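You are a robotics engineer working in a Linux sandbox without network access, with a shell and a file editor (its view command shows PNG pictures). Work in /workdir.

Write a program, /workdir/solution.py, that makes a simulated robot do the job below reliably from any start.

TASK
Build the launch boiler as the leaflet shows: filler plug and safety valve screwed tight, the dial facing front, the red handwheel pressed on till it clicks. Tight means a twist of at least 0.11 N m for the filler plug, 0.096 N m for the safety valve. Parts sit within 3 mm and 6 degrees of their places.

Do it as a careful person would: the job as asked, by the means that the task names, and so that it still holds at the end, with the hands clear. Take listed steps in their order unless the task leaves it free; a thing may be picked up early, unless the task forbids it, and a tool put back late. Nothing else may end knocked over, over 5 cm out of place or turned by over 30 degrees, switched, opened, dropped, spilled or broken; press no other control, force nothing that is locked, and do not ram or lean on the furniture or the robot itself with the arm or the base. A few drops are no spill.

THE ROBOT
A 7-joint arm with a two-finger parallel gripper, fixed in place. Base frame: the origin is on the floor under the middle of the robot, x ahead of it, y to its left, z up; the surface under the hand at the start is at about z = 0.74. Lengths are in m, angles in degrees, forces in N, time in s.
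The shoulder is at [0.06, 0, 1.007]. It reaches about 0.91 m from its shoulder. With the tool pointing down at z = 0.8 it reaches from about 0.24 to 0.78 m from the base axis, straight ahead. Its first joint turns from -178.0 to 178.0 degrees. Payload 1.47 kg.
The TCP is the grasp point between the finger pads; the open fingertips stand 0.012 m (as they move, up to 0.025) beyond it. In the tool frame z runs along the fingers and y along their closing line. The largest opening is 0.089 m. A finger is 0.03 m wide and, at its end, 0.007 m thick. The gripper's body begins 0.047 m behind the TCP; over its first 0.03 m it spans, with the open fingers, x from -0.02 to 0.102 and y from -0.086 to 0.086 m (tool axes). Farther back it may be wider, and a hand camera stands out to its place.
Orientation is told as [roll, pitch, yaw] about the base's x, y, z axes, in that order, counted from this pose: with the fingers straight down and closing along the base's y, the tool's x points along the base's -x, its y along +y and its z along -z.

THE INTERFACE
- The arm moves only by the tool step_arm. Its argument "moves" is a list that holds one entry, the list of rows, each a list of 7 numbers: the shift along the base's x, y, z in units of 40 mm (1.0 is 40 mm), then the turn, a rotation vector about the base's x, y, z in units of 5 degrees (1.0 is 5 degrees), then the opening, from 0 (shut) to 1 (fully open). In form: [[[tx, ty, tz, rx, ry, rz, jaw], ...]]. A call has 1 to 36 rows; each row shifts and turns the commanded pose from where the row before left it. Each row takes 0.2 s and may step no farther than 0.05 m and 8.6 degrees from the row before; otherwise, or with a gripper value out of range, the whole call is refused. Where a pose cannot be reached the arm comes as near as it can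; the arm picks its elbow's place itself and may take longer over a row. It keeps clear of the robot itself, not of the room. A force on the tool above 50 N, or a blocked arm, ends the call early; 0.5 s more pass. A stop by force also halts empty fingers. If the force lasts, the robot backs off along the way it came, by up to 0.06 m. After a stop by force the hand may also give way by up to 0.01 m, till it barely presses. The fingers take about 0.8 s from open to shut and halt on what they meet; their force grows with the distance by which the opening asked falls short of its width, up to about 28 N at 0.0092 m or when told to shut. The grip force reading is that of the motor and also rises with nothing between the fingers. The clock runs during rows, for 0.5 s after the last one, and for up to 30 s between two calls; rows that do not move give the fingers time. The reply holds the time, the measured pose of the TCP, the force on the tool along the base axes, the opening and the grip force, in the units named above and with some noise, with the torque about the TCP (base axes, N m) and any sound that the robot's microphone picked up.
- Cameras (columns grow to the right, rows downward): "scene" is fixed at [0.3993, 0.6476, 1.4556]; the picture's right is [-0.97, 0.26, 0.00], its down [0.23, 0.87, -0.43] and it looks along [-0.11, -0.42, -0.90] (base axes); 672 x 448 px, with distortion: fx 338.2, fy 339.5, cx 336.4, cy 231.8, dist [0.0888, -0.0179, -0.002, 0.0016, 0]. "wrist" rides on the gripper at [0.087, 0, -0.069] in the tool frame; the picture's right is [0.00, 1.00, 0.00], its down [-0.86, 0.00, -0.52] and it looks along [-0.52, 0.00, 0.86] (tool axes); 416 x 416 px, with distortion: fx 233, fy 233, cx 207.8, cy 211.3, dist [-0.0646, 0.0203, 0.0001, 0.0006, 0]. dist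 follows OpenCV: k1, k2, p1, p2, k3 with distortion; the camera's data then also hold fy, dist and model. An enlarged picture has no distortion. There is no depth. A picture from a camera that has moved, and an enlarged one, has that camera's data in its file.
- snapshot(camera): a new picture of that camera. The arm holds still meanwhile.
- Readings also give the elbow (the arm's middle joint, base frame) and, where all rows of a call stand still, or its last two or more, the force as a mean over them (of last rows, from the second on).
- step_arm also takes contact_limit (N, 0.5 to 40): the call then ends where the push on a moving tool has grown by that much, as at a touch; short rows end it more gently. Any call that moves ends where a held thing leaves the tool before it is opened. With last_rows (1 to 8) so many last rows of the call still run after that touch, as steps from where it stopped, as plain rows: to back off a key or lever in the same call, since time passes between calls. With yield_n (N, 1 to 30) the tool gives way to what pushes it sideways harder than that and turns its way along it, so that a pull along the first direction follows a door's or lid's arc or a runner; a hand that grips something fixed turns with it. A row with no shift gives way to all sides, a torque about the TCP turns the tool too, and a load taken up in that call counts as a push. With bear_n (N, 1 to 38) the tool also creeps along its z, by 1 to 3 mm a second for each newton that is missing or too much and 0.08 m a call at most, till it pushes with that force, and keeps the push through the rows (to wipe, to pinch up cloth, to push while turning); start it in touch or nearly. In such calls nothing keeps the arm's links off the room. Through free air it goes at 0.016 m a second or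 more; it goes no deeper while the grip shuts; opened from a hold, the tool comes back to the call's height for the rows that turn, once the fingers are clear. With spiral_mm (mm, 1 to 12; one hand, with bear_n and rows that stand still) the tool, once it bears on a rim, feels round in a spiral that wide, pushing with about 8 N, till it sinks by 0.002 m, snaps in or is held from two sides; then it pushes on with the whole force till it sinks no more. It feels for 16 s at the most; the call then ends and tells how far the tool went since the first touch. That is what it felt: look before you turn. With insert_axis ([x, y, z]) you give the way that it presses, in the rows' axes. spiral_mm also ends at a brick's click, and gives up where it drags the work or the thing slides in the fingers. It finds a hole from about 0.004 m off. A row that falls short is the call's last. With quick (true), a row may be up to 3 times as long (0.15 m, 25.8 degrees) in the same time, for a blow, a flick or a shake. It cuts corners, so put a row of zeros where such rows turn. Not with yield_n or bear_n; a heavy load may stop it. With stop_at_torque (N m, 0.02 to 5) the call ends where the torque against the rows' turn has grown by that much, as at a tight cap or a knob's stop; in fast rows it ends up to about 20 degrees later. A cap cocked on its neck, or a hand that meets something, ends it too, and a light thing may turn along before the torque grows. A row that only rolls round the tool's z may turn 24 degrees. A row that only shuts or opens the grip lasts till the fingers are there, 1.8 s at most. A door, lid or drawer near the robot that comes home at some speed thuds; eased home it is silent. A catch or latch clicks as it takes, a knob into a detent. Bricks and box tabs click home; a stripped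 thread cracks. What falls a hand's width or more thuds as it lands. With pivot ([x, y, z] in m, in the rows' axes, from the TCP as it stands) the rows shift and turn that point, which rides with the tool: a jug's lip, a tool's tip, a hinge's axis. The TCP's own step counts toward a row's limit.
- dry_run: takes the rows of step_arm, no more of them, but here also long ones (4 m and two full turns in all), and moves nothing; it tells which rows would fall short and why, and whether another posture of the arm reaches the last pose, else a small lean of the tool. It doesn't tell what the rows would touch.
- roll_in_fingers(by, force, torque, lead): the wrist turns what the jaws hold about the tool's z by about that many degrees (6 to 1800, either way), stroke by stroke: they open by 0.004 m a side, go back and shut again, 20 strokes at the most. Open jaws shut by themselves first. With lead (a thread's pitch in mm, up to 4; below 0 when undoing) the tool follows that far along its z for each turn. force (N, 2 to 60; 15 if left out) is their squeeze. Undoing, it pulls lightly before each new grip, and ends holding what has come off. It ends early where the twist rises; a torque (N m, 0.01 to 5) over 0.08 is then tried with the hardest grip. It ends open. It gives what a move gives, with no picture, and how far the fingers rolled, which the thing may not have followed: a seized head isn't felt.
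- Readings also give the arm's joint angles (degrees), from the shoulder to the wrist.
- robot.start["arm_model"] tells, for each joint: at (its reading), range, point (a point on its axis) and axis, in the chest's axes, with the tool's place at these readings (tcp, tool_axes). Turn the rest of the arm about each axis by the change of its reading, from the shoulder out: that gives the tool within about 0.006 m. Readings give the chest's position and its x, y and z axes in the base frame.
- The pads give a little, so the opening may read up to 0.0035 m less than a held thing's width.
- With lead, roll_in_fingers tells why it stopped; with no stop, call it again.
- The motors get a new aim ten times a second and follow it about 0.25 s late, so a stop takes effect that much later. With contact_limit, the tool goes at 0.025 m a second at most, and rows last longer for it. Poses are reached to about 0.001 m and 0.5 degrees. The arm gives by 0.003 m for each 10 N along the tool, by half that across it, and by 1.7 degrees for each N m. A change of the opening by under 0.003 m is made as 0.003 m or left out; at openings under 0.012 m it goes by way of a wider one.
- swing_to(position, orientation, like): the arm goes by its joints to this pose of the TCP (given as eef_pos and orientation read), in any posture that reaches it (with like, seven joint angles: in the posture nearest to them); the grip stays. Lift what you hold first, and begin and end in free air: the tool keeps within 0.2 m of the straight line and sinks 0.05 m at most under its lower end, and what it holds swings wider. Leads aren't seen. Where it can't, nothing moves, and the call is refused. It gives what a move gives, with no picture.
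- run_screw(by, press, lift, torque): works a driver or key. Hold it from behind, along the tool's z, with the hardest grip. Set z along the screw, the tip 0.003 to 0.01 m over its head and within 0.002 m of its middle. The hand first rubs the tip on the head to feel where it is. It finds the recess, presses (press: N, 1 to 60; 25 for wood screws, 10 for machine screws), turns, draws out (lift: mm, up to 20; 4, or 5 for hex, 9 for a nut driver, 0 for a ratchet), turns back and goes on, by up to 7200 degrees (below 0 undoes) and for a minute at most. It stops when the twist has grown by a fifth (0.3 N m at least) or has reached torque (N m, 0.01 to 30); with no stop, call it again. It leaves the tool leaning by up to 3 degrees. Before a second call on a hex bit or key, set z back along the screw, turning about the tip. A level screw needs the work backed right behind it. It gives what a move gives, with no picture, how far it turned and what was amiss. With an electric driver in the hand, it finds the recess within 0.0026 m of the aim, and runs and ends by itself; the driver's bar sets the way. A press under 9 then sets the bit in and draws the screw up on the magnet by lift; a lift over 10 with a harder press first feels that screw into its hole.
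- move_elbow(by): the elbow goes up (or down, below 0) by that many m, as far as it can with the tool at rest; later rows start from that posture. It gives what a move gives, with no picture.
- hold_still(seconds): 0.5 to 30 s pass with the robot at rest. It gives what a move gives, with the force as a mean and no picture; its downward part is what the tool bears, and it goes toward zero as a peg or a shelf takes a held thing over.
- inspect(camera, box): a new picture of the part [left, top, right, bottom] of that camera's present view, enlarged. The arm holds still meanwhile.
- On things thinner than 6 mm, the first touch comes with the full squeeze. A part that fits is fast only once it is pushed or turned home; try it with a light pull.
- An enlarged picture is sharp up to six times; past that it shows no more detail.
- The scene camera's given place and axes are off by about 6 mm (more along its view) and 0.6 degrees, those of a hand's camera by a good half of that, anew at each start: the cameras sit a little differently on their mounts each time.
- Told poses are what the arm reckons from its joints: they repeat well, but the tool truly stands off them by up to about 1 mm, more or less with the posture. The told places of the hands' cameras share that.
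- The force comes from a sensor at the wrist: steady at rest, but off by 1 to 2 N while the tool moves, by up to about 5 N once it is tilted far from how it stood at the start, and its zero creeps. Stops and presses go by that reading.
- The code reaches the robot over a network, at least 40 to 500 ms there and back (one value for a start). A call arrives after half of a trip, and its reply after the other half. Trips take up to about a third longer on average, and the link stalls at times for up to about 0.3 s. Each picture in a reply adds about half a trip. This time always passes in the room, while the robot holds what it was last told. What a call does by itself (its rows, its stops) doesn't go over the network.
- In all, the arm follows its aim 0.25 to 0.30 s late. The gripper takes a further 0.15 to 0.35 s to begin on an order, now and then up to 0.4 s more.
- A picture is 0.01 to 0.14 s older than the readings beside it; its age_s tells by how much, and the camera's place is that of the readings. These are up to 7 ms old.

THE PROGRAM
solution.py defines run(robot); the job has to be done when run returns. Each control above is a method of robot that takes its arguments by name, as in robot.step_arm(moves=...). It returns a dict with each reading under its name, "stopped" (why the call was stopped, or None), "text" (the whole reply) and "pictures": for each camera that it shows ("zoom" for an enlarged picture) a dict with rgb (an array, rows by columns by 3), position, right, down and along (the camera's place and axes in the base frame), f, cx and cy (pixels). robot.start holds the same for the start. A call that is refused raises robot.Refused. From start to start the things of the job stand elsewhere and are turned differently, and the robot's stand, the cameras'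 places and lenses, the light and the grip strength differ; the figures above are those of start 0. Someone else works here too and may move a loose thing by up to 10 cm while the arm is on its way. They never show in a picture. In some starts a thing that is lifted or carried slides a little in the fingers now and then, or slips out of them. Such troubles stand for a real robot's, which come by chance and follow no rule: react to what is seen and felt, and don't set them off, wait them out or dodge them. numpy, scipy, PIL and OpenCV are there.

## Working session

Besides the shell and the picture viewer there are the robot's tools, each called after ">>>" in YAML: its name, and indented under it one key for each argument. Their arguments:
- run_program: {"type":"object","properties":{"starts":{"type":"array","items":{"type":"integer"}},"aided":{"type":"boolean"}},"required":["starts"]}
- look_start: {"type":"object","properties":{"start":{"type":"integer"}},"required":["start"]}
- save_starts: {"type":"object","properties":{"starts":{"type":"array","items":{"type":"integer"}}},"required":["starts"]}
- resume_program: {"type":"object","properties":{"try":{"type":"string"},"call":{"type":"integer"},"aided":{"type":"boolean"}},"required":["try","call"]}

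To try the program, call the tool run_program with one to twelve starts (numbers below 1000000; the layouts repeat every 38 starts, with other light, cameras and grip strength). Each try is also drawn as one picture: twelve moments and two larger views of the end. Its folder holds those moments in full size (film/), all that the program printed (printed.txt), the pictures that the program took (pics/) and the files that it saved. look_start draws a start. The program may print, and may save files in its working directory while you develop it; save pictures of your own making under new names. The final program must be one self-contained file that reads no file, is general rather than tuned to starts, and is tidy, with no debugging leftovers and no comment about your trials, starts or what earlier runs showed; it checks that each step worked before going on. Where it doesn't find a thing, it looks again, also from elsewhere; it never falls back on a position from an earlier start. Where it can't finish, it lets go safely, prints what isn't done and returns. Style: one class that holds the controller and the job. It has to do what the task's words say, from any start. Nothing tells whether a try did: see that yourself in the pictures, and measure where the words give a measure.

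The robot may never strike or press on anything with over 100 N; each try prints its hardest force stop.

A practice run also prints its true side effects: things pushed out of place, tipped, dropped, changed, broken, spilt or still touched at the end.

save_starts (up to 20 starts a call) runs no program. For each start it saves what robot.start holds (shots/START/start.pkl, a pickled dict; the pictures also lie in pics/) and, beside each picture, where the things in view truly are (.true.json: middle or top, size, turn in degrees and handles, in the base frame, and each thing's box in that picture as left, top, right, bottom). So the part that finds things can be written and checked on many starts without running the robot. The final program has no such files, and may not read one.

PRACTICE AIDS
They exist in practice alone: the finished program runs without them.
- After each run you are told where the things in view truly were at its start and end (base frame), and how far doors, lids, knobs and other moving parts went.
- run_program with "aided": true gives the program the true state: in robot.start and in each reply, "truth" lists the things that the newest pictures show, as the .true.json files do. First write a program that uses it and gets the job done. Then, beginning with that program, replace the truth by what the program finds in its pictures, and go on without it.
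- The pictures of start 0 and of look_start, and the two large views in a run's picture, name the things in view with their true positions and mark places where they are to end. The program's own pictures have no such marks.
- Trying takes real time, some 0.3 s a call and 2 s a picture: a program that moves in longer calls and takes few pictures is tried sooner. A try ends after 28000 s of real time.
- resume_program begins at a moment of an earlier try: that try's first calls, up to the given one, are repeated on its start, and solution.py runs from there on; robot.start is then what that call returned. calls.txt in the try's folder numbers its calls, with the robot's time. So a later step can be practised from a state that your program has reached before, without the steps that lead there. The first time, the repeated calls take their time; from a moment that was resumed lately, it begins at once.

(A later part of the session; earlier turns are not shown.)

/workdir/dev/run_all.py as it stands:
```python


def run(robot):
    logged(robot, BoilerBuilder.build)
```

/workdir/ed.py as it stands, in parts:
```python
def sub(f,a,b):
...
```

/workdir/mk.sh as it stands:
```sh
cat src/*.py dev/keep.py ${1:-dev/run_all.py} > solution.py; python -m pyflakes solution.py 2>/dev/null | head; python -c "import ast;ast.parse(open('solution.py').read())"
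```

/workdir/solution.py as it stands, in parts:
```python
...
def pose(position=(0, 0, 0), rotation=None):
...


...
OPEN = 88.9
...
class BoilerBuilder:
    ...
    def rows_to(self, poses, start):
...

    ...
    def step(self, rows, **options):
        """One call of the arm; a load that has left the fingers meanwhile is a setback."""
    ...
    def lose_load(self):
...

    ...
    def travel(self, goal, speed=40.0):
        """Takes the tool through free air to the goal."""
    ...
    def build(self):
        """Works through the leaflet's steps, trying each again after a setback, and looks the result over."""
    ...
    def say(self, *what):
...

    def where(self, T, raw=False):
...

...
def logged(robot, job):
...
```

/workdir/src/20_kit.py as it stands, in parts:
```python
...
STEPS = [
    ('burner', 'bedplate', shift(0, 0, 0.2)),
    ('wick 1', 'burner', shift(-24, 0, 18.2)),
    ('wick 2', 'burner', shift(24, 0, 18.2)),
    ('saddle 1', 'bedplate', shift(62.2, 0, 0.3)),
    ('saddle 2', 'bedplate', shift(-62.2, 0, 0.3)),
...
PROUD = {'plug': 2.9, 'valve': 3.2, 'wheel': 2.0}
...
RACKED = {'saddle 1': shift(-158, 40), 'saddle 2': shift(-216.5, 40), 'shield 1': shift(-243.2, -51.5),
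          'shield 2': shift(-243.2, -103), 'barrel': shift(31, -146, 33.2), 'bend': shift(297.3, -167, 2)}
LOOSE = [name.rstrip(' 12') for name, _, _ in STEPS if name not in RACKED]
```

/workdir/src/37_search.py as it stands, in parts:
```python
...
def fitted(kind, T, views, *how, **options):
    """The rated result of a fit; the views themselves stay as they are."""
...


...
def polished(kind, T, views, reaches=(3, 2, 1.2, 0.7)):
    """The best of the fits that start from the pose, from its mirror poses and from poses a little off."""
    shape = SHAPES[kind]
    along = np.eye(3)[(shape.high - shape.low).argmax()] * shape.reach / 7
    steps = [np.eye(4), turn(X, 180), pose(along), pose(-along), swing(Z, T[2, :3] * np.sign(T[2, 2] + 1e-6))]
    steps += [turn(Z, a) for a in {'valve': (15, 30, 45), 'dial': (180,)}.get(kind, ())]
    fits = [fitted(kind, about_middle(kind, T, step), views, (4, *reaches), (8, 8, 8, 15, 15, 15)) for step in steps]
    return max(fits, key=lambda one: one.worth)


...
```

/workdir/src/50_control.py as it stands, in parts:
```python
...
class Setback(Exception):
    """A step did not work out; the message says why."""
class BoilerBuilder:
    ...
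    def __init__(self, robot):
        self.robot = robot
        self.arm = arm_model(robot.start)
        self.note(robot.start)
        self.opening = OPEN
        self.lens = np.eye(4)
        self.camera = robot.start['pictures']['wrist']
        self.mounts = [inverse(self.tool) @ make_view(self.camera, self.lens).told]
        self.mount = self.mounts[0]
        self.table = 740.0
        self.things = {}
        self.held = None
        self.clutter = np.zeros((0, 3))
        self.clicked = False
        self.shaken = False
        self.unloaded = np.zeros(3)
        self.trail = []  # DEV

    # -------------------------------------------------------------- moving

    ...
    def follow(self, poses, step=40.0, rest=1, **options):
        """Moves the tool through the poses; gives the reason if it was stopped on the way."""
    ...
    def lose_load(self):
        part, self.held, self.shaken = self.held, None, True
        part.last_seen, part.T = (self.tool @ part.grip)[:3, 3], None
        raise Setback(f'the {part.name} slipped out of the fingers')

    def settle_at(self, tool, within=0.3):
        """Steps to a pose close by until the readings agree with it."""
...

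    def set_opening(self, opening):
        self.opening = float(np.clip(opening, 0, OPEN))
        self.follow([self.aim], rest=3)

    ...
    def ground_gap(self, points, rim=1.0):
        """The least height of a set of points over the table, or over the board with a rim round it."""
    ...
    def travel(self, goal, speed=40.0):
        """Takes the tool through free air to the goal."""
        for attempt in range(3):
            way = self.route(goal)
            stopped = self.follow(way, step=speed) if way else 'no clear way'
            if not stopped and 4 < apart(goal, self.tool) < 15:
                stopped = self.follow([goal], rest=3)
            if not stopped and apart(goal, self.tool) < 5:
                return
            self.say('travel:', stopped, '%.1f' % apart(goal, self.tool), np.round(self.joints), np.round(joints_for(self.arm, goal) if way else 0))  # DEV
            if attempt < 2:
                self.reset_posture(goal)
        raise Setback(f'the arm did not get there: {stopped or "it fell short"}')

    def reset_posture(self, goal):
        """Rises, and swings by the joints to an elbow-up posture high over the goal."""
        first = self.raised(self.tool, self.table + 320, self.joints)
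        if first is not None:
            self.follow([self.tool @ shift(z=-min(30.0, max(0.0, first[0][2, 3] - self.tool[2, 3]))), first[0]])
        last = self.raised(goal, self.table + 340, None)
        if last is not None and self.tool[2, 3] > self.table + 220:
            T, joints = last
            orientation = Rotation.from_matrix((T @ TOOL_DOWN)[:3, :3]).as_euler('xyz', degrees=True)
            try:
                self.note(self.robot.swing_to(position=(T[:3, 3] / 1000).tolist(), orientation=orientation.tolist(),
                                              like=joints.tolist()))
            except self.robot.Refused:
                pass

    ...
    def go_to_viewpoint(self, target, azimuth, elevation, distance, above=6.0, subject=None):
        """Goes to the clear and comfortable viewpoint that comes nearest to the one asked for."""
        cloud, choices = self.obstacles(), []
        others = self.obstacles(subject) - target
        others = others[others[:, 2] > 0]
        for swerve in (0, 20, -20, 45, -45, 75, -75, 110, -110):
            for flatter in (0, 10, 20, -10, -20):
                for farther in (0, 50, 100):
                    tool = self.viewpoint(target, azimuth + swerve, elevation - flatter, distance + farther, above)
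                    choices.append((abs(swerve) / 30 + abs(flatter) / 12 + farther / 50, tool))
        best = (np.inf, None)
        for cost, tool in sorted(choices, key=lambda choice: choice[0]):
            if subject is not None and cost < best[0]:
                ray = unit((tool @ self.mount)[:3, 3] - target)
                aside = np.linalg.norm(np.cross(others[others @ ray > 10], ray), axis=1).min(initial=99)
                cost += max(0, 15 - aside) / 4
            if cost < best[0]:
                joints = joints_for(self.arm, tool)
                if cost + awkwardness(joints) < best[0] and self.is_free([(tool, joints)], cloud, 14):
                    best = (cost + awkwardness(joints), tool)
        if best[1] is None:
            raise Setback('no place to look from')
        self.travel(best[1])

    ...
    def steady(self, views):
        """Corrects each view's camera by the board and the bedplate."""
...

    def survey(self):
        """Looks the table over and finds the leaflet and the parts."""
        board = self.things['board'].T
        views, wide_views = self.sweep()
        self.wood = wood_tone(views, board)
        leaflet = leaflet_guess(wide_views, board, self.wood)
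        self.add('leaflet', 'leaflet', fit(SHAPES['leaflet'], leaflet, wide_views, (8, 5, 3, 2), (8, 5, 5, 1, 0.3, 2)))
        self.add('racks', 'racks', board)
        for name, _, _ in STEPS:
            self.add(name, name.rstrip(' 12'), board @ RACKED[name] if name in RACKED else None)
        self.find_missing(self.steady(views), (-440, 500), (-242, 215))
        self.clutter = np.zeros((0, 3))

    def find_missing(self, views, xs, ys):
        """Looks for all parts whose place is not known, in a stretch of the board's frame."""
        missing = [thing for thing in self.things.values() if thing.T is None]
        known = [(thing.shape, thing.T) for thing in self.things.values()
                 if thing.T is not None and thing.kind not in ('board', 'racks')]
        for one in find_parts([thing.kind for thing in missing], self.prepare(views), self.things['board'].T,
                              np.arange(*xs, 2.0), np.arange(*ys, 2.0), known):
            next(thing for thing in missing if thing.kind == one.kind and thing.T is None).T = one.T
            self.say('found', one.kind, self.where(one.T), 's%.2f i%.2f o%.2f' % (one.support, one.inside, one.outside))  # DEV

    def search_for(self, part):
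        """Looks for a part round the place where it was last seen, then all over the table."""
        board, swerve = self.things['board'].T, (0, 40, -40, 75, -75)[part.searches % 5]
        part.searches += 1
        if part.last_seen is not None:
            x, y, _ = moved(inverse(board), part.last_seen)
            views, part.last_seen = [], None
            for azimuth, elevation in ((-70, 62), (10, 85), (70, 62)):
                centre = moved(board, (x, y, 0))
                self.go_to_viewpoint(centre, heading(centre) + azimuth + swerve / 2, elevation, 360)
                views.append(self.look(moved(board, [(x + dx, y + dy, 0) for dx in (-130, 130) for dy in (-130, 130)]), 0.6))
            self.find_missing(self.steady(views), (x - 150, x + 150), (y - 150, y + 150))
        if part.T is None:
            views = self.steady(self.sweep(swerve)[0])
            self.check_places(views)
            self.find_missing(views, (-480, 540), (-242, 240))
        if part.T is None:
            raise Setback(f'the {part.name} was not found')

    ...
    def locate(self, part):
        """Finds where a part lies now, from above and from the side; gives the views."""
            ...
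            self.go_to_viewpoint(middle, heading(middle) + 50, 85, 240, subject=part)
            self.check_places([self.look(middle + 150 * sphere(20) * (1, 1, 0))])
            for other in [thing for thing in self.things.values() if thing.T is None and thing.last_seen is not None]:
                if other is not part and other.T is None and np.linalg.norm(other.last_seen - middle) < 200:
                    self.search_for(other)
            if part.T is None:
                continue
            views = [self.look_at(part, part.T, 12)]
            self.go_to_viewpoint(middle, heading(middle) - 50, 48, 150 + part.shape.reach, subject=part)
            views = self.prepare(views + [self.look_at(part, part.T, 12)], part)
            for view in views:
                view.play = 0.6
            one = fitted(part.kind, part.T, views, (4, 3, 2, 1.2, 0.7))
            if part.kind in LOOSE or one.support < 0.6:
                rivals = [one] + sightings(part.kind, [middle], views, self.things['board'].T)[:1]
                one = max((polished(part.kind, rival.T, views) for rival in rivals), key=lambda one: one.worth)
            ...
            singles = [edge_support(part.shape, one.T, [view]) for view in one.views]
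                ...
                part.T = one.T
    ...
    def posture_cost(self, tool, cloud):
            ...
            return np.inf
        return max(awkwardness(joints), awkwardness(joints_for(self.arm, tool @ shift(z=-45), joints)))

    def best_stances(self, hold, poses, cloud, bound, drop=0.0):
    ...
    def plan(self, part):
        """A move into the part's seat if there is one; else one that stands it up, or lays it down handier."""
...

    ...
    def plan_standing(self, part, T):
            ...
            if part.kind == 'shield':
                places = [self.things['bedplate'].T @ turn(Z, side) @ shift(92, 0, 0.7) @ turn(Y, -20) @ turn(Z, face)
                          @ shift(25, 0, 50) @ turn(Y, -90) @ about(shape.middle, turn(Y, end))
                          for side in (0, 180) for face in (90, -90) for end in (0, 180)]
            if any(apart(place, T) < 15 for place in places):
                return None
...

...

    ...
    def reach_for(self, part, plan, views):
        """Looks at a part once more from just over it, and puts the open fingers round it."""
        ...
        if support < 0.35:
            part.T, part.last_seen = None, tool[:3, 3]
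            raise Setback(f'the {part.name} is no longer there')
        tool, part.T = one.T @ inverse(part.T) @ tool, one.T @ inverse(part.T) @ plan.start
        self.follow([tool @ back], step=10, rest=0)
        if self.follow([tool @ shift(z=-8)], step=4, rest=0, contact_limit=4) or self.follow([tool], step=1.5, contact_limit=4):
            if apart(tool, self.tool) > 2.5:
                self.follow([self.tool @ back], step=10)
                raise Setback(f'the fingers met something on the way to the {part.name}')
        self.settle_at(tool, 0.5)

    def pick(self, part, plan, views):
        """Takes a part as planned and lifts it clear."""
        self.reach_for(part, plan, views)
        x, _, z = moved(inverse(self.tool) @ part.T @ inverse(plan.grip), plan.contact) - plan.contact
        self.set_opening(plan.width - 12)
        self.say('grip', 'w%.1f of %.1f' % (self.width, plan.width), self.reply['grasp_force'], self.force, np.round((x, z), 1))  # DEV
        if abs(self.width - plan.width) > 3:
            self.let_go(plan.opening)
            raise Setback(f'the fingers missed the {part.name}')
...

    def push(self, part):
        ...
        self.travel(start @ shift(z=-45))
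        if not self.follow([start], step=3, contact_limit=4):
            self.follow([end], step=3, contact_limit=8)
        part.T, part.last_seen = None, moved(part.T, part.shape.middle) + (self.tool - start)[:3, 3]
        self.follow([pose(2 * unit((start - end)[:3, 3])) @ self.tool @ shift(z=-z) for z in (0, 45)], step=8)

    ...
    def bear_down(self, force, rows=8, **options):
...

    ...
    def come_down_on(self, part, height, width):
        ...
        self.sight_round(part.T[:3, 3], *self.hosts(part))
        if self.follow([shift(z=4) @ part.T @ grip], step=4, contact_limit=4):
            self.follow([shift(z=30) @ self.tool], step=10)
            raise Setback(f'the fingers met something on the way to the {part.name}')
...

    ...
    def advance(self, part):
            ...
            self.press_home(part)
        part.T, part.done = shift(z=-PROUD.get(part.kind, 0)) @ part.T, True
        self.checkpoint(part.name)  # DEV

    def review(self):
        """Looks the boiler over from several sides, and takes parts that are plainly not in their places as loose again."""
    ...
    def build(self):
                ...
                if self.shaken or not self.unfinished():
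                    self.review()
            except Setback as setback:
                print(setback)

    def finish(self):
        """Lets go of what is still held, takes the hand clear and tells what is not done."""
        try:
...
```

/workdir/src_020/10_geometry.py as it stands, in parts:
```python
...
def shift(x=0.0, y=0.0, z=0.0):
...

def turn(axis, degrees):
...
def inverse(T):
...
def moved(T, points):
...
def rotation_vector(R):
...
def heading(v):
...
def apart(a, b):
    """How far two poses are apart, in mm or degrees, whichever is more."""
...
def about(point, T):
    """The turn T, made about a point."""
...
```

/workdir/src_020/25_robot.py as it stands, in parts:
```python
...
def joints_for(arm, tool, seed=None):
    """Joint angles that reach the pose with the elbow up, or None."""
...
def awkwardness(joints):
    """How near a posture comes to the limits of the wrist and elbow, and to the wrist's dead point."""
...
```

```bash
cd /workdir && cat ed.py && cat > e_now.py <<'EOF'
from ed import sub
sub('37', """    steps += [turn(Z, a) for a in {'valve': (15, 30, 45), 'dial': (180,)}.get(kind, ())]
""", """    steps += {'valve': [turn(Z, a) for a in (15, 30, 45)], 'dial': [turn(Z, 180)],
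              'shield': [shift(x) @ turn(X, 180) for x in (9, -9)]}.get(kind, [])
""")
# locate
sub('50', """            self.go_to_viewpoint(middle, heading(middle) - 50, 48, 150 + part.shape.reach, subject=part)
""", """            azimuth = heading(middle) - 50
            if part.kind == 'shield' and abs(part.T[2, 1]) < 0.7:
                azimuth += (heading(part.T[:3, 1]) - azimuth + 90) % 180 - 90
            self.go_to_viewpoint(middle, azimuth, 48, 150 + part.shape.reach, subject=part)
""")
sub('50', """            one = fitted(part.kind, part.T, views, (4, 3, 2, 1.2, 0.7))
            if part.kind in LOOSE or one.support < 0.6:
""", """            one = max((fitted(part.kind, part.T, views, (*wide, 2, 1.2, 0.7)) for wide in ((4, 3), ())), key=lambda one: one.worth)
            if part.kind in LOOSE or one.support < 0.6 or part.kind == 'shield':
""")
sub('50', "for azimuth, elevation in ((-70, 62), (10, 85), (70, 62)):", "for azimuth, elevation in ((-50, 56), (10, 85), (50, 56)):")
# leaning places
sub('50', """                places = [self.things['bedplate'].T @ turn(Z, side) @ shift(92, 0, 0.7) @ turn(Y, -20) @ turn(Z, face)
                          @ shift(25, 0, 50) @ turn(Y, -90) @ about(shape.middle, turn(Y, end))
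                          for side in (0, 180) for face in (90, -90) for end in (0, 180)]
""", """                places = [self.things['bedplate'].T @ turn(Z, side) @ shift(83, horn, 0.4) @ turn(Y, -11) @ turn(Z, face)
                          @ shift(25, 0, 50) @ turn(Y, -90) @ about(shape.middle, turn(Y, end))
                          for side in (0, 180) for horn in (28, -28) for face in (90, -90) for end in (0, 180)]
""")
# guarded approach
sub('50', """    def set_opening(self, opening):
""", """    def feel_to(self, tool, step):
        \"\"\"Moves slowly to a pose close by; tells whether it got there without meeting anything.\"\"\"
        return any(not self.follow([tool], step=step, contact_limit=limit) for limit in (4, 5))

    def set_opening(self, opening):
""")
sub('50', """        if self.follow([tool @ shift(z=-8)], step=4, rest=0, contact_limit=4) or self.follow([tool], step=1.5, contact_limit=4):
            if apart(tool, self.tool) > 2.5:
                self.follow([self.tool @ back], step=10)
                raise Setback(f'the fingers met something on the way to the {part.name}')
        self.settle_at(tool, 0.5)
""", """        if not (self.feel_to(tool @ shift(z=-8), 4) and self.feel_to(tool, 1.5)) and apart(tool, self.tool) > 2.5:
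            self.follow([self.tool @ back], step=10)
            raise Setback(f'the fingers met something on the way to the {part.name}')
        self.settle_at(tool, 0.5)
""")
sub('50', """        if self.follow([shift(z=4) @ part.T @ grip], step=4, contact_limit=4):
""", """        if not self.feel_to(shift(z=4) @ part.T @ grip, 4):
""")
sub('50', """        if not self.follow([start], step=3, contact_limit=4):
            self.follow([end], step=3, contact_limit=8)
""", """        if self.feel_to(start, 3):
            self.follow([end], step=3, contact_limit=8)
""")
EOF
python3 e_now.py && grep -n "contact_limit" -r runs/020*/log.txt | head -5; grep -h "stopped:" runs/020*/log.txt | cut -c1-220 | sed 's/^\[[^]]*\]//' | head -40; cat src/10_geometry.py | sed -n 1,90p
```

```text
def sub(f,a,b):
    import glob; f=glob.glob('/workdir/src/%s*'%f)[0] if f[0].isdigit() else f
    s=open(f).read(); assert s.count(a)==1,(f,a,s.count(a)); open(f,'w').write(s.replace(a,b))
 stopped: stopped in row 18: the held thing left the tool; the commanded pose is now the measured one [-0.3  0.2 -0.9]
 stopped: stopped in row 3: the held thing left the tool; the commanded pose is now the measured one [0.5 0.6 0. ]
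 stopped: stopped in row 4: the held thing left the tool; the commanded pose is now the measured one [0.4 0.1 1.2]
 stopped: stopped in row 7: the force on the tool changed by as much as was asked; the commanded pose now lies on the row's line, as far along as the tool got [ 0.4 -0.1  0.6]
 stopped: stopped in row 7: the force on the tool changed by as much as was asked; the commanded pose now lies on the row's line, as far along as the tool got [-0.7  0.1  0.2]
 stopped: stopped in row 9: the force on the tool changed by as much as was asked; the commanded pose now lies on the row's line, as far along as the tool got [-0.1 -0.6  0.5]
 stopped: stopped in row 7: the force on the tool changed by as much as was asked; the commanded pose now lies on the row's line, as far along as the tool got [-1.   2.1  1.8]
 stopped: stopped in row 5: the force on the tool changed by as much as was asked; the commanded pose now lies on the row's line, as far along as the tool got [ 0.2 -0.5  0.2]
 stopped: stopped in row 5: the force on the tool changed by as much as was asked; the commanded pose now lies on the row's line, as far along as the tool got [ 0.2 -1.3  0.2]
 stopped: stopped in row 3: the force on the tool changed by as much as was asked; the commanded pose now lies on the row's line, as far along as the tool got [ 0.6 -1.1  0.3]
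 stopped: stopped in row 7: the force on the tool changed by as much as was asked; the commanded pose now lies on the row's line, as far along as the tool got [ 0.  -0.8 -0.7]
 stopped: stopped in row 7: the force on the tool changed by as much as was asked; the commanded pose now lies on the row's line, as far along as the tool got [ 0.4 -1.   0.2]
 stopped: stopped in row 7: the force on the tool changed by as much as was asked; the commanded pose now lies on the row's line, as far along as the tool got [0.1 0.2 1. ]
 stopped: stopped in row 9: the force on the tool changed by as much as was asked; the commanded pose now lies on the row's line, as far along as the tool got [-1.1  0.1 -0.1]
 stopped: stopped in row 8: the force on the tool changed by as much as was asked; the commanded pose now lies on the row's line, as far along as the tool got [0.3 0.2 0.1]
 stopped: stopped in row 3: the held thing left the tool; the commanded pose is now the measured one [ 0.3  0.1 -0.3]
 stopped: stopped in row 3: the force on the tool changed by as much as was asked; the commanded pose now lies on the row's line, as far along as the tool got [-0.5 -0.8  0.2]
 stopped: stopped in row 5: the force on the tool changed by as much as was asked; the commanded pose now lies on the row's line, as far along as the tool got [-0.6 -0.2 -0.1]
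 stopped: stopped in row 7: the force on the tool changed by as much as was asked; the commanded pose now lies on the row's line, as far along as the tool got [-0.9 -0.3  0.2]
"""Builds the launch boiler of the leaflet.

Every part has a small solid model. Poses are found by fitting the models' edges to pictures
of the hand camera, grips are chosen by testing the hand against the models, and each part is
looked at before it is taken, while it is held and after it is set in.
Lengths are in mm and angles in degrees; poses are 4 x 4 matrices.
"""
from collections import Counter
from functools import lru_cache
from types import SimpleNamespace

import cv2
import numpy as np
from scipy.spatial import cKDTree
from scipy.spatial.transform import Rotation
from scipy.special import expit

X, Y, Z = np.eye(3)
CORNERS = np.array(list(np.ndindex(2, 2, 2)), bool)


# ------------------------------------------------------------------ poses

def unit(v):
    v = np.asarray(v, float)
    return v / np.maximum(np.linalg.norm(v, axis=-1, keepdims=True), 1e-12)


def pose(position=(0, 0, 0), rotation=None):
    T = np.eye(4)
    T[:3, 3] = position
    if rotation is not None:
        T[:3, :3] = rotation
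    return T


def shift(x=0.0, y=0.0, z=0.0):
    return pose((x, y, z))


def turn(axis, degrees):
    return pose(rotation=cv2.Rodrigues(unit(axis) * np.radians(degrees))[0])


def inverse(T):
    return pose(-T[:3, :3].T @ T[:3, 3], T[:3, :3].T)


def moved(T, points):
    return np.asarray(points) @ T[:3, :3].T + T[:3, 3]


def rotation_vector(R):
    return Rotation.from_matrix(R[:3, :3]).as_rotvec(degrees=True)


def angle_between(a, b):
    return float(np.degrees(np.arccos(np.clip(unit(a) @ unit(b), -1, 1))))


def heading(v):
    return float(np.degrees(np.arctan2(v[1], v[0])))


def swing(a, b):
    """The shortest turn that takes direction a to direction b."""
    axis = np.cross(a, b)
    if np.linalg.norm(axis) < 1e-9:
        axis = np.cross(a, X if abs(unit(a)[0]) < 0.9 else Y)
    return turn(axis, angle_between(a, b))


def nudged(T, step):
    """T after a small shift (mm) and turn (radians) along its own axes."""
    return T @ pose(step[:3], cv2.Rodrigues(np.array(step[3:6], float))[0])


def departure(start, T):
    """The step that nudges the start to T."""
    away = inverse(start) @ T
    return np.r_[away[:3, 3], np.radians(rotation_vector(away))]


def apart(a, b):
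    """How far two poses are apart, in mm or degrees, whichever is more."""
    step = departure(a, b)
    return max(np.linalg.norm(step[:3]), np.degrees(np.linalg.norm(step[3:])))


def about(point, T):
```

```bash
cd /workdir && cat > e_now.py <<'EOF'
from ed import sub
# touch-down
sub('50', """        self.reach_for(part, plan, views)
        x, _, z =""", """        self.reach_for(part, plan, views)
        if self.ground_gap(moved(part.T, part.shape.cloud).max(0, keepdims=True) * Z + part.T[:3, 3] * (1, 1, 0)) < 6:
            self.set_opening(min(plan.opening, plan.width + 6))
            self.bear_down(2, 4)
            self.say('touch down', self.where(inverse(plan.start @ inverse(plan.grip)) @ self.tool, 1), self.force)  # DEV
        x, _, z =""")
# failure memory
sub('50', """        self.unloaded = np.zeros(3)
""", """        self.unloaded = np.zeros(3)
        self.destination = None
        self.dead_ends = []
""")
sub('50', """        part, self.held, self.shaken = self.held, None, True
""", """        part, self.held, self.shaken, self.destination = self.held, None, True, None
""")
sub('50', """        \"\"\"Takes the tool through free air to the goal.\"\"\"
""", """        \"\"\"Takes the tool through free air to the goal.\"\"\"
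        self.destination = goal
""")
sub('50', """    def reset_posture(self, goal):
""", """    def ill_luck(self, tool):
        \"\"\"What it costs to go again near poses at which the present step has come to nothing.\"\"\"
        return 1.5 * sum(np.linalg.norm((T - tool)[:3, 3]) < 80 and np.linalg.norm(rotation_vector(inverse(T) @ tool)) < 20
                         for T in self.dead_ends)

    def reset_posture(self, goal):
""")
sub('50', """                    choices.append((abs(swerve) / 30 + abs(flatter) / 12 + farther / 50, tool))
""", """                    choices.append((abs(swerve) / 30 + abs(flatter) / 12 + farther / 50 + self.ill_luck(tool), tool))
""")
sub('50', """        return max(awkwardness(joints), awkwardness(joints_for(self.arm, tool @ shift(z=-45), joints)))
""", """        return max(awkwardness(joints), awkwardness(joints_for(self.arm, tool @ shift(z=-45), joints))) + self.ill_luck(tool)
""")
sub('50', """            part.T, part.last_seen = None, tool[:3, 3]
""", """            part.T, part.last_seen, self.destination = None, tool[:3, 3], None
""")
sub('50', """        part.T, part.done = shift(z=-PROUD.get(part.kind, 0)) @ part.T, True
""", """        part.T, part.done, self.dead_ends = shift(z=-PROUD.get(part.kind, 0)) @ part.T, True, []
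""")
sub('50', """                    self.review()
            except Setback as setback:
                print(setback)
""", """                    self.review()
            except Setback as setback:
                print(setback)
                if self.destination is not None:
                    self.dead_ends.append(self.destination)
""")
# doubtful finds
sub('50', """        self.find_missing(self.steady(views), (-440, 500), (-242, 215))
        self.clutter = np.zeros((0, 3))
""", """        found = self.find_missing(self.steady(views), (-440, 500), (-242, 215))
        for part in [self.things[name] for name, _, _ in STEPS if name not in RACKED]:
            try:
                if part.name not in found or found[part.name].support < 0.55 or found[part.name].outside > 0.3:
                    self.locate(part)
            except Setback as setback:
                print(setback)
        self.clutter = np.zeros((0, 3))
""")
sub('50', """        \"\"\"Looks for all parts whose place is not known, in a stretch of the board's frame.\"\"\"
        missing = [thing for thing in self.things.values() if thing.T is None]
""", """        \"\"\"Looks for all parts whose place is not known, in a stretch of the board's frame; gives the sightings by name.\"\"\"
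        missing, found = [thing for thing in self.things.values() if thing.T is None], {}
""")
sub('50', """            next(thing for thing in missing if thing.kind == one.kind and thing.T is None).T = one.T
            self.say('found', one.kind, self.where(one.T), 's%.2f i%.2f o%.2f' % (one.support, one.inside, one.outside))  # DEV
""", """            part = next(thing for thing in missing if thing.kind == one.kind and thing.T is None)
            part.T, found[part.name] = one.T, one
            self.say('found', one.kind, self.where(one.T), 's%.2f i%.2f o%.2f' % (one.support, one.inside, one.outside))  # DEV
        return found
""")
EOF
python3 e_now.py && cat off.py t33.py t27.py; grep -h "found" runs/020*/log.txt runs/019*/log.txt | sed 's/.* found //' | awk '{s=$(NF-2); o=$NF; sub("s","",s); sub("o","",o); if (s<0.6 || o>0.25) print}'
```

```text
from dv import *
exec(compile(open('src/50_control.py').read()+open('dev/keep.py').read(),'src/50_control.py','exec'))
class Fake: calls=0; truth=None
def blank(d):
    b=BoilerBuilder.__new__(BoilerBuilder); b.arm=arm_model(d['start']); b.things={}; b.held=None; b.clutter=np.zeros((0,3)); b.table=d['table']
    b.lens=d['lens']; b.mount=d['mount']; b.robot=Fake(); b.reply={'time':0}; b.width=b.opening=OPEN
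    b.say=lambda *a: print(*a)
    return b
def at(run,n):
    S=stream(run); d=S[-1]; b=blank(d); k=next(k for k in S if k.get('n')==n)
    done=[c for c in S[:[id(x) for x in S].index(id(k))] if 'checkpoint' in c]
    for name,T in k['things'].items():
        t=b.add(name,name.rstrip(' 12'),T)
        if name in [c['checkpoint'] for c in done]: t.host=HOSTS[name]
    b.wood=next(c for c in S if 'checkpoint' in c)['state']['wood']
    b.tool=b.aim=k['tool']; b.width=b.opening=k['width']; b.joints=joints_for(b.arm,b.tool)
    if k['held']: b.held=b.things[k['held'][0]]; b.held.grip=k['held'][1]
    b.S={x['n']:x for x in S if 'picture' in x}; b.view=lambda n: as_view(b.S[n],d['lens'])
    return b
def builder(s):
    d=stream('013_start%d'%s)[-1]; det=pickle.load(open('det_%d.pkl'%s,'rb')); b=blank(d)
    B=det['B']; b.add('board','board',B); b.add('bedplate','bedplate',d['things']['bedplate']); b.add('leaflet','leaflet',det['L']); b.add('racks','racks',B)
    for name,_,_ in STEPS: b.add(name,name.rstrip(' 12'),B@RACKED[name] if name in RACKED else None)
    for k,T in det['F']: next(t for t in b.things.values() if t.kind==k and t.T is None).T=T
    return b
def swept(run):
    "builder and survey views of a run"
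    S=stream(run); d=S[-1]; b=blank(d); ks=[k for k in S if 'picture' in k and k['tag']=='sweep'][:12]
    for name in ('board','bedplate'): b.add(name,name,ks[0]['things'][name])
    vs=[as_view(k,d['lens']) for k in ks]; b.wide=vs[1::2]; vs=vs[::2]
    b.wood=wood_tone(vs,b.things['board'].T); b.add('leaflet','leaflet',d['things']['leaflet']); b.add('racks','racks',b.things['board'].T)
    for name,_,_ in STEPS: b.add(name,name.rstrip(' 12'),b.things['board'].T@RACKED[name] if name in RACKED else None)
    b.tool=ks[-1]['tool']
    return b,b.steady(vs)
from off import *
b,vs=swept('020_start146'); B=b.things['board'].T
views=b.prepare(vs); xs,ys=np.arange(-440,500,2.),np.arange(-242,215,2.)
known=[(t.shape,t.T) for t in b.things.values() if t.T is not None and t.kind not in ('board','racks')]
masked = [SimpleNamespace(**{**vars(view), 'open': uncovered(view, known, 3) & open_pixels(view)}) for view in views]
L=paint_layers(masked,B,xs,ys); bl=blobs(L,xs,ys,'dome'); print(bl[:24].tolist())
for one in sightings('dome',moved(B,bl[:12]),views,B): print(b.where(one.T),'%.2f %.2f %.2f w%.1f'%(one.support,one.inside,one.outside,one.worth))
print()
T=B@shift(378,-122,0)
for one in sightings('dome',[T[:3,3]+(0,0,15)],views,B): print(b.where(one.T),'%.2f %.2f %.2f w%.1f'%(one.support,one.inside,one.outside,one.worth))
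own=best_views(views,T[:3,3])
ims=[overlay(v,[],crop=(T[:3,3],50,400)) for v in own]+[overlay(v,[(SHAPES['dome'],sightings('dome',[T[:3,3]+(0,0,15)],views,B)[0].T)],crop=(T[:3,3],50,400)) for v in own]
mont(ims,'v/a.png',len(own))
from off import *
from scipy.spatial import ConvexHull
def rest_down(kind,rng):
    sh=SHAPES[kind]; P=sh.cloud[ConvexHull(sh.cloud).vertices]; c=sh.skin.mean(0)
    if kind=='valve': c=np.array([0,0,17.])
    d=unit(rng.normal(size=3)); h=lambda d: ((P-c)@d.T).max(0)
    for s in [0.12]*40+[0.04]*40+[0.01]*40+[0.003]*30:
        e=unit(d+s*rng.normal(size=(24,3))); k=h(e).argmin()
        if h(e)[k]<h(d): d=e[k]
    return d
def scatter(b,p,rng,d=None):
    B=b.things['board'].T; a=p.T[:3,3]; g=b.seat(p)[:3,3]; cloud=b.obstacles(p); tree=cKDTree(cloud)
    d=rest_down(p.kind,rng) if d is None else d
    for _ in range(20000):
        spot=a+(g-a)*rng.uniform(0,1)**1.5+rng.normal(size=3)*(45+_/50)
        R=turn(Z,rng.uniform(0,360))@swing(d,-Z); spot[2]=B[2,3]
        T=b.resting(p,spot,R); q=moved(inverse(B),moved(T,p.shape.cloud))
        inside=lambda sh:((q[:,:2]>sh.low[:2])&(q[:,:2]<sh.high[:2])).all(1)
        on=inside(SHAPES['board']).mean(); bed=inside(SHAPES['bedplate']).mean()
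        if q[:,1].min()<-240 or q[:,1].max()>190: continue
        if on==0: T=shift(z=-12)@T
        elif on<0.8: continue
        if bed>0.8: T=shift(z=12)@T
        elif bed>0: continue
        q=moved(T,p.shape.cloud); q=q[q[:,2]>q[:,2].min()+2]
        if (np.linalg.norm(cloud[cloud[:,2]>q[:,2].max(),:2]-q.mean(0)[:2],axis=1)<4).any(): continue
        if tree.query(q)[0].min()>1.8 : return T,d
def run_plans(b,p):
    o=''
    try:
        for _ in range(6):
            plan=b.plan(p)
            if plan is None:
                a,e=b.plan_push(p); d=(e-a)[:3,3]; o+=' PUSH%.0f/lean%.0f'%(np.linalg.norm(d),angle_between(a[:3,2],-Z)); b.pushes=getattr(b,'pushes',[])+[(a,e)]
                p.T=pose(d-2.5*unit(d))@p.T; q=moved(inverse(b.things['board'].T),moved(p.T,p.shape.cloud))
                if (abs(q[:,1]).mean()>56 or q[:,0].mean()>187) and q[:,2].min()>10: p.T=shift(z=-12)@p.T
                continue
            o+=' %s%.1f/%.0f/w%.0f'%('' if plan.spin is not None else 'via ',plan.cost,plan.pitch,plan.width)
            p.T=plan.goal
            if plan.spin is not None: return o
            R=pose(rotation=p.T[:3,:3])
            if p.kind in LOOSE or p.kind=='saddle': p.T=b.resting(p,moved(p.T,p.shape.middle)*(1,1,0)+Z*(b.table+12),swing(R[:3,2],Z)@R if R[2,2]>.9 else R)
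        return o+' LOOP FAIL'
    except Setback as e: return o+' FAIL'
if __name__=='__main__':
  s=int(sys.argv[1]); N=int(sys.argv[2]); only=sys.argv[3:]
  b=builder(s); rng=np.random.default_rng(s)
  for name,host,seat in STEPS:
    p=b.things[name]; T0=p.T; out=[]
    if (not only or p.kind in only) and name[-1]!='2':
      for i in range(N):
        p.T=T0; p.T,d=scatter(b,p,rng); t=time.time(); w=moved(inverse(b.things['board'].T),moved(p.T,p.shape.middle)); Tk=p.T
        o=run_plans(b,p)
        if 'FAIL' in o: pickle.dump((s,name,Tk),open('fails.pkl','ab'))
        out.append('d%s'%str(d.round(1)).replace(' ','').replace('0.','.')+('@%.0f,%.0f,%.0f'%tuple(w) if 'FAIL' in o else '')+o+(' (%.0fs)'%(time.time()-t) if time.time()-t>15 else ''))
      print(s,name,':',' | '.join(out),flush=True)
    p.T=b.things[host].T@seat; p.host=host
separator (-121.3 -165.9 0.5 | 0.4 65.3 97.6) s0.59 i0.88 o0.06
valve (212.2 -103.9 7.0 | 88.5 -32.4 59.7) s0.55 i0.80 o0.02
wick (-222.4 -224.8 -5.1 | 95.8 90.6 -68.7) s0.54 i0.61 o0.02
shield (-160.7 -56.9 1.9 | 89.7 29.1 119.1) s0.78 i0.60 o0.60
shield (-161.6 -61.4 2.3 | 90.0 30.6 120.6) s0.78 i0.60 o0.60
shield (-8.1 43.9 55.6 | 125.4 8.3 -15.3) s0.57 i0.60 o0.60
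shield (-122.5 -201.5 43.6 | 49.6 3.5 175.1) s0.63 i0.60 o0.60
shield (-136.8 -234.0 39.4 | 175.8 -101.2 -0.1) s0.69 i0.60 o0.60
dome (387.5 134.2 3.7 | 93.0 87.9 -5.4) s0.59 i0.82 o0.00
wheel (427.9 -4.3 0.5 | 177.5 130.3 -83.5) s0.45 i0.90 o0.05
wheel (340.5 25.9 2.6 | 0.8 143.9 46.7) s0.57 i0.90 o0.02
wheel (364.2 -22.7 2.1 | 3.3 -11.7 124.2) s0.55 i0.91 o0.06
burner (-182.3 -191.7 0.9 | 3.1 100.4 -166.5) s0.52 i0.86 o0.01
separator (-279.2 63.5 1.2 | 0.2 -112.5 54.5) s0.58 i0.88 o0.02
dial (303.1 -22.5 -2.1 | 5.0 -178.6 0.2) s0.57 i0.81 o0.10
dome (429.3 27.9 3.6 | 94.7 0.2 95.2) s0.53 i0.84 o0.00
burner (-342.1 -142.3 -3.9 | 17.4 -176.4 110.4) s0.56 i0.65 o0.01
wheel (364.4 -22.5 11.6 | 176.0 175.2 40.8) s0.53 i0.89 o0.02
dial (301.5 -22.0 -0.9 | 1.5 -164.4 0.1) s0.57 i0.79 o0.11
funnel top (278.9 155.5 8.1 | 174.7 75.6 -135.0) s0.52 i0.62 o0.01
dome (310.6 -88.7 0.6 | 0.5 166.7 39.2) s0.59 i0.86 o0.06
plug (229.5 -49.1 9.7 | 86.4 -103.5 -7.4) s0.58 i0.75 o0.03
burner (-212.1 -184.1 0.6 | 0.4 -45.1 -107.0) s0.56 i0.84 o0.02
dial (300.7 -22.4 0.2 | 0.6 -108.9 -0.7) s0.57 i0.78 o0.08
separator (-345.5 69.8 6.0 | 87.5 -177.1 92.8) s0.72 i0.89 o0.65
wheel (363.6 -22.6 3.4 | 4.3 -18.0 45.4) s0.57 i0.90 o0.05
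dial (300.0 -22.5 0.1 | 0.4 -11.3 -0.2) s0.58 i0.79 o0.11
valve (263.8 -107.5 8.1 | 89.4 15.1 104.1) s0.52 i0.90 o0.06
burner (-316.3 -163.5 1.1 | 1.4 -72.1 102.0) s0.57 i0.76 o0.03
dial (301.4 -22.4 -0.2 | 1.5 -163.3 0.5) s0.65 i0.85 o0.29
valve (204.1 -117.6 6.7 | 87.1 58.2 147.8) s0.54 i0.76 o0.02
burner (-270.9 96.4 0.2 | 1.4 31.6 121.9) s0.57 i0.80 o0.02
wheel (363.8 -22.8 2.9 | 4.6 10.9 46.1) s0.58 i0.89 o0.02
separator (-262.7 8.5 -0.1 | 0.4 -69.4 52.5) s0.55 i0.92 o0.03
plug (221.6 -0.9 11.4 | 87.8 123.5 33.5) s0.58 i0.73 o0.04
dome (-382.1 27.9 -9.5 | 83.2 75.5 -2.8) s0.45 i0.96 o0.54
wheel (364.4 -5.3 11.4 | 177.7 124.9 -149.9) s0.53 i0.85 o0.03
dial (301.4 -22.6 2.5 | 0.4 120.5 0.9) s0.59 i0.77 o0.06
shield (69.9 58.1 6.2 | 23.2 -147.8 175.5) s0.81 i0.60 o0.60
shield (73.9 -231.7 -3.6 | 13.0 91.2 -179.9) s0.63 i0.60 o0.60
shield (150.7 -193.6 81.0 | 146.1 -168.2 -5.1) s0.82 i0.60 o0.60
shield (405.7 -5.5 49.4 | 92.5 -89.4 -165.7) s0.65 i0.60 o0.60
shield (-186.5 -236.9 -1.0 | 4.8 120.1 -179.8) s0.61 i0.60 o0.60
wheel (424.3 -33.5 4.1 | 138.3 -179.3 90.1) s0.55 i0.91 o0.01
valve (204.1 -117.7 6.2 | 86.3 58.3 141.4) s0.58 i0.80 o0.03
wheel (364.6 -5.7 11.3 | 178.7 30.8 40.3) s0.54 i0.82 o0.02
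dial (301.7 -22.2 -0.5 | 2.1 -169.3 0.8) s0.57 i0.74 o0.08
dial (301.1 -21.7 -0.9 | 1.1 -129.0 0.9) s0.58 i0.77 o0.09
wheel (429.8 -4.1 -9.7 | 3.3 -132.7 44.1) s0.49 i0.93 o0.04
the shield 1 was not found
the shield 1 was not found
the shield 1 was not found
the shield 1 was not found
the shield 1 was not found
the shield 1 was not found
the shield 1 was not found
the shield 1 was not found
the shield 1 was not found
the shield 1 was not found
the shield 1 was not found
the shield 1 was not found
valve (212.2 -103.7 6.7 | 88.0 -32.8 60.3) s0.54 i0.82 o0.04
bend (321.6 -30.1 6.5 | 91.3 173.1 -96.9) s0.53 i0.62 o0.03
burner (-184.9 -195.5 -9.7 | 2.5 -13.7 -167.2) s0.50 i0.79 o0.06
separator top (286.2 96.1 -0.1 | 1.6 -59.7 42.8) s0.56 i0.87 o0.09
wheel (364.2 -22.8 10.7 | 178.5 64.3 125.1) s0.54 i0.92 o0.08
valve (202.4 -85.7 6.3 | 87.3 18.8 108.7) s0.58 i0.82 o0.03
dome (428.5 27.5 6.0 | 92.5 0.0 91.1) s0.47 i0.79 o0.00
funnel top (279.4 156.1 8.1 | 176.7 87.6 -134.6) s0.57 i0.62 o0.00
dial (303.0 -22.0 1.2 | 2.5 -171.1 -0.1) s0.56 i0.78 o0.10
plug (229.9 -49.3 7.2 | 86.7 -103.3 -7.4) s0.58 i0.73 o0.02
dial (300.8 -22.3 0.1 | 0.6 -152.2 0.7) s0.59 i0.83 o0.15
dome (396.5 52.8 -0.1 | 1.2 -148.8 55.6) s0.58 i0.85 o0.02
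plug (-6.0 -132.5 10.1 | 87.8 88.4 1.0) s0.45 i0.23 o0.07
saddle (-95.0 -250.3 -5.6 | 32.4 56.8 90.1) s0.63 i0.58 o0.29
plug (-130.3 -175.0 -5.0 | 12.1 68.9 43.8) s0.51 i0.98 o0.58
saddle (-107.4 -244.8 4.6 | 33.1 54.7 90.2) s0.60 i0.59 o0.31
saddle (-105.4 -249.3 -3.6 | 32.7 55.9 90.1) s0.65 i0.59 o0.31
saddle (120.4 -245.1 4.6 | 30.3 114.5 90.0) s0.59 i0.62 o0.31
saddle (2.9 42.0 22.5 | 25.2 -172.8 89.7) s0.58 i0.52 o0.13
burner (-128.6 -190.4 -0.9 | 0.4 121.0 69.7) s0.56 i0.88 o0.02
wheel (363.6 -22.4 2.8 | 3.8 -38.3 46.2) s0.56 i0.92 o0.05
separator top (284.0 90.5 0.1 | 1.3 41.0 50.9) s0.53 i0.88 o0.09
dial (298.9 -22.7 -0.1 | 1.7 6.2 0.1) s0.58 i0.79 o0.09
valve (227.9 -118.8 7.6 | 86.0 23.9 111.1) s0.57 i0.82 o0.03
dome (331.7 -127.0 0.8 | 1.4 149.3 58.1) s0.50 i0.89 o0.05
```

```bash
cd /workdir && cat > e_now.py <<'EOF'
from ed import sub
sub('50', """        if self.ground_gap(moved(part.T, part.shape.cloud).max(0, keepdims=True) * Z + part.T[:3, 3] * (1, 1, 0)) < 6:
""", """        if self.ground_gap(moved(self.tool, [plan.contact])) < 4.2:
""")
sub('off.py', "b.say=lambda *a: print(*a)", "b.say=lambda *a: print(*a); b.dead_ends=[]")
EOF
python3 e_now.py && (time python3 t27.py 0 8 shield > o1.txt 2>&1 & time python3 t27.py 5 8 shield > o2.txt 2>&1; wait); cat o1.txt o2.txt | tr '|' '\n'
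```

```text
0 shield 1 : d[-.-1..] via 10.5/-172/w50 6.0/-60/w4 
 d[-.-1..] via 9.1/180/w50 5.4/60/w4 
 d[-.1.-.] via 9.9/-15/w50 5.4/-60/w4 
 d[-.1.-.] PUSH60/lean0 via 9.1/0/w50 6.0/60/w4 (21s) 
 d[.1..] PUSH20/lean0 PUSH20/lean25 via 9.3/0/w50 6.0/60/w4 (31s) 
 d[.1.-.] via 8.9/0/w50 6.0/60/w4 
 d[.-1.-.] via 9.6/-165/w50 6.0/-60/w4 
 d[-.1..] via 9.1/8/w50 6.0/60/w4
5 shield 1 : d[-.-1..] via 10.9/-165/w50 6.0/-60/w4 
 d[-.1..] PUSH20/lean0 via 6.3/0/w50 via 7.6/22/w50 6.0/60/w4 (40s) 
 d[-.-1..] via 10.3/-165/w50 6.0/-60/w4 
 d[-.-1..] via 10.6/-172/w50 6.0/-60/w4 
 d[-.-1..] via 13.1/172/w50 7.1/68/w4 
 d[.1..] via 11.4/-15/w50 7.2/-68/w4 
 d[-.1.-.] via 9.9/15/w50 6.0/60/w4 
 d[.1..] PUSH20/lean0 via 11.1/8/w50 6.0/60/w4 (19s)
real	1m56.861s
user	1m55.543s
sys	0m0.247s

real	1m58.311s
user	3m52.657s
sys	0m0.630s
```

```bash
cd /workdir && cat slips.py; python3 slips.py 2>/dev/null | tail -30; cat > dev/run_drop.py <<'EOF'


def drop_it(rng):
    def drop(b, part):
        seat = b.seat(part)[:3, 3]
        here = (b.tool @ part.grip)[:3, 3]
        share = rng.choice([0, 0, rng.uniform(0, 0.5), rng.uniform(0.3, 0.95)])
        up = rng.uniform(0, 50) if share == 0 else max(20, b.table + (150 if share > 0.5 else 110) - here[2])
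        goal = pose((seat - here) * (1, 1, 0) * share + Z * up) @ b.tool
        try:
            if share: b.travel(goal)
            else: b.follow([goal], step=12)
        except Setback:
            pass
        if b.held is None: return
        b.say('DROP', part.name, b.where(b.tool @ part.grip))
        b.opening = min(OPEN, b.width + 8)
        b.step(b.rows_to([pose(rng.normal(size=3) * (4, 4, 0) * k) @ b.aim for k in (0, 1, 2)], b.aim))
        b.lose_load()
    return drop


def run(robot):
    rng = np.random.default_rng(int(robot.start['pictures']['scene']['rgb'].astype(int).sum()))
    def job(b):
        names = [*rng.choice(EARLY, NE, replace=False), *rng.choice(LATE, NL, replace=False)]
        b.drops = {str(name): [drop_it(rng)] for name in names}
        print('[', 'drops', list(b.drops))
        b.build()
    logged(robot, job)


EARLY, NE = ['burner', 'wick 1', 'wick 2', 'saddle 1', 'saddle 2', 'shield 1', 'shield 2', 'barrel'], 2
LATE, NL = ['plug', 'valve', 'dome', 'dial', 'wheel', 'separator', 'separator top', 'bend', 'funnel', 'funnel top'], 3
EOF
sh mk.sh dev/run_drop.py && python3 -c "import ast;ast.parse(open('solution.py').read())" && cp -r src src_022
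```

```text
import glob,re,os
for d in sorted(glob.glob('runs/0*_start*')):
    f=d+'/log.txt' if os.path.exists(d+'/log.txt') else d+'/printed.txt'
    if not os.path.exists(f): continue
    L=open(f).read().split('\n'); n=sum('] grip w' in l for l in L)
    out=[]
    for i,l in enumerate(L):
        if 'slipped out' in l and l[0]!='[':
            g=[x for x in L[:i] if '] grip w' in x][-1:]; h=[x for x in L[:i] if '] hover' in x][-1:]; s=[x for x in L[max(0,i-3):i] if 'stopped:' in x]
            fo=[x for x in L[i:i+90] if '] found' in x][:1]
            out.append('   %s | %s | %s | %s | %s'%(l[4:-27],g and g[0][:24],h and h[0].split('hover')[1][:24],s and s[0][:48],fo and fo[0].split('found')[1][:60]))
    if n>3: print(d,n,'picks',*out,sep='\n' if out else ' ') if out else print(d,n,'picks')
   bend | [924 1816s p168] grip w6 |  (296.5 -165.5 0.2 | 0.8 | [927 1824s p168] stopped: stopped in row 22: the |  bend (321.6 -30.1 6.5 | 91.3 173.1 -96.9) s0.53 i0.62 o0.03
runs/019_start80 34 picks
runs/019_start81
20
picks
   burner | [88 136s p29] grip w29.9 |  (-341.2 -145.0 -3.5 | 1 | [89 138s p29] stopped: stopped in row 5: the hel |  burner (-339.3 -142.9 -2.3 | 20.9 -177.4 109.3) s0.70 i0.91
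runs/019_start93
17
picks
   plug | [720 1433s p138] grip w2 |  (176.4 -123.7 11.4 | 90 | [723 1438s p138] stopped: stopped in row 5: the  |  plug (-6.0 -132.5 10.1 | 87.8 88.4 1.0) s0.45 i0.23 o0.07
runs/019_start95 9 picks
runs/020_start115
19
picks
   shield 2 | [384 801s p82] grip w4.1 |  (-243.7 -102.5 0.8 | 0. | [387 809s p82] stopped: stopped in row 18: the h |  shield (-160.7 -56.9 1.9 | 89.7 29.1 119.1) s0.78 i0.60 o0.
   shield 2 | [427 913s p96] grip w48. |  (-160.8 -56.8 2.5 | 89. | [428 914s p96] stopped: stopped in row 3: the he |  shield (-161.6 -61.4 2.3 | 90.0 30.6 120.6) s0.78 i0.60 o0.
runs/020_start116 23 picks
runs/020_start117 19 picks
runs/020_start118 20 picks
runs/020_start119 20 picks
runs/020_start121 19 picks
runs/020_start131 20 picks
runs/020_start133 18 picks
runs/020_start134
20
picks
   funnel | [876 1868s p169] grip w2 |  (126.1 94.3 1.0 | 0.1 - | [878 1871s p169] stopped: stopped in row 3: the  |  funnel (127.0 95.0 1.4 | 0.2 -59.9 45.5) s0.75 i0.90 o0.02
runs/020_start145 15 picks
runs/020_start146 19 picks
runs/020_start149 14 picks
```

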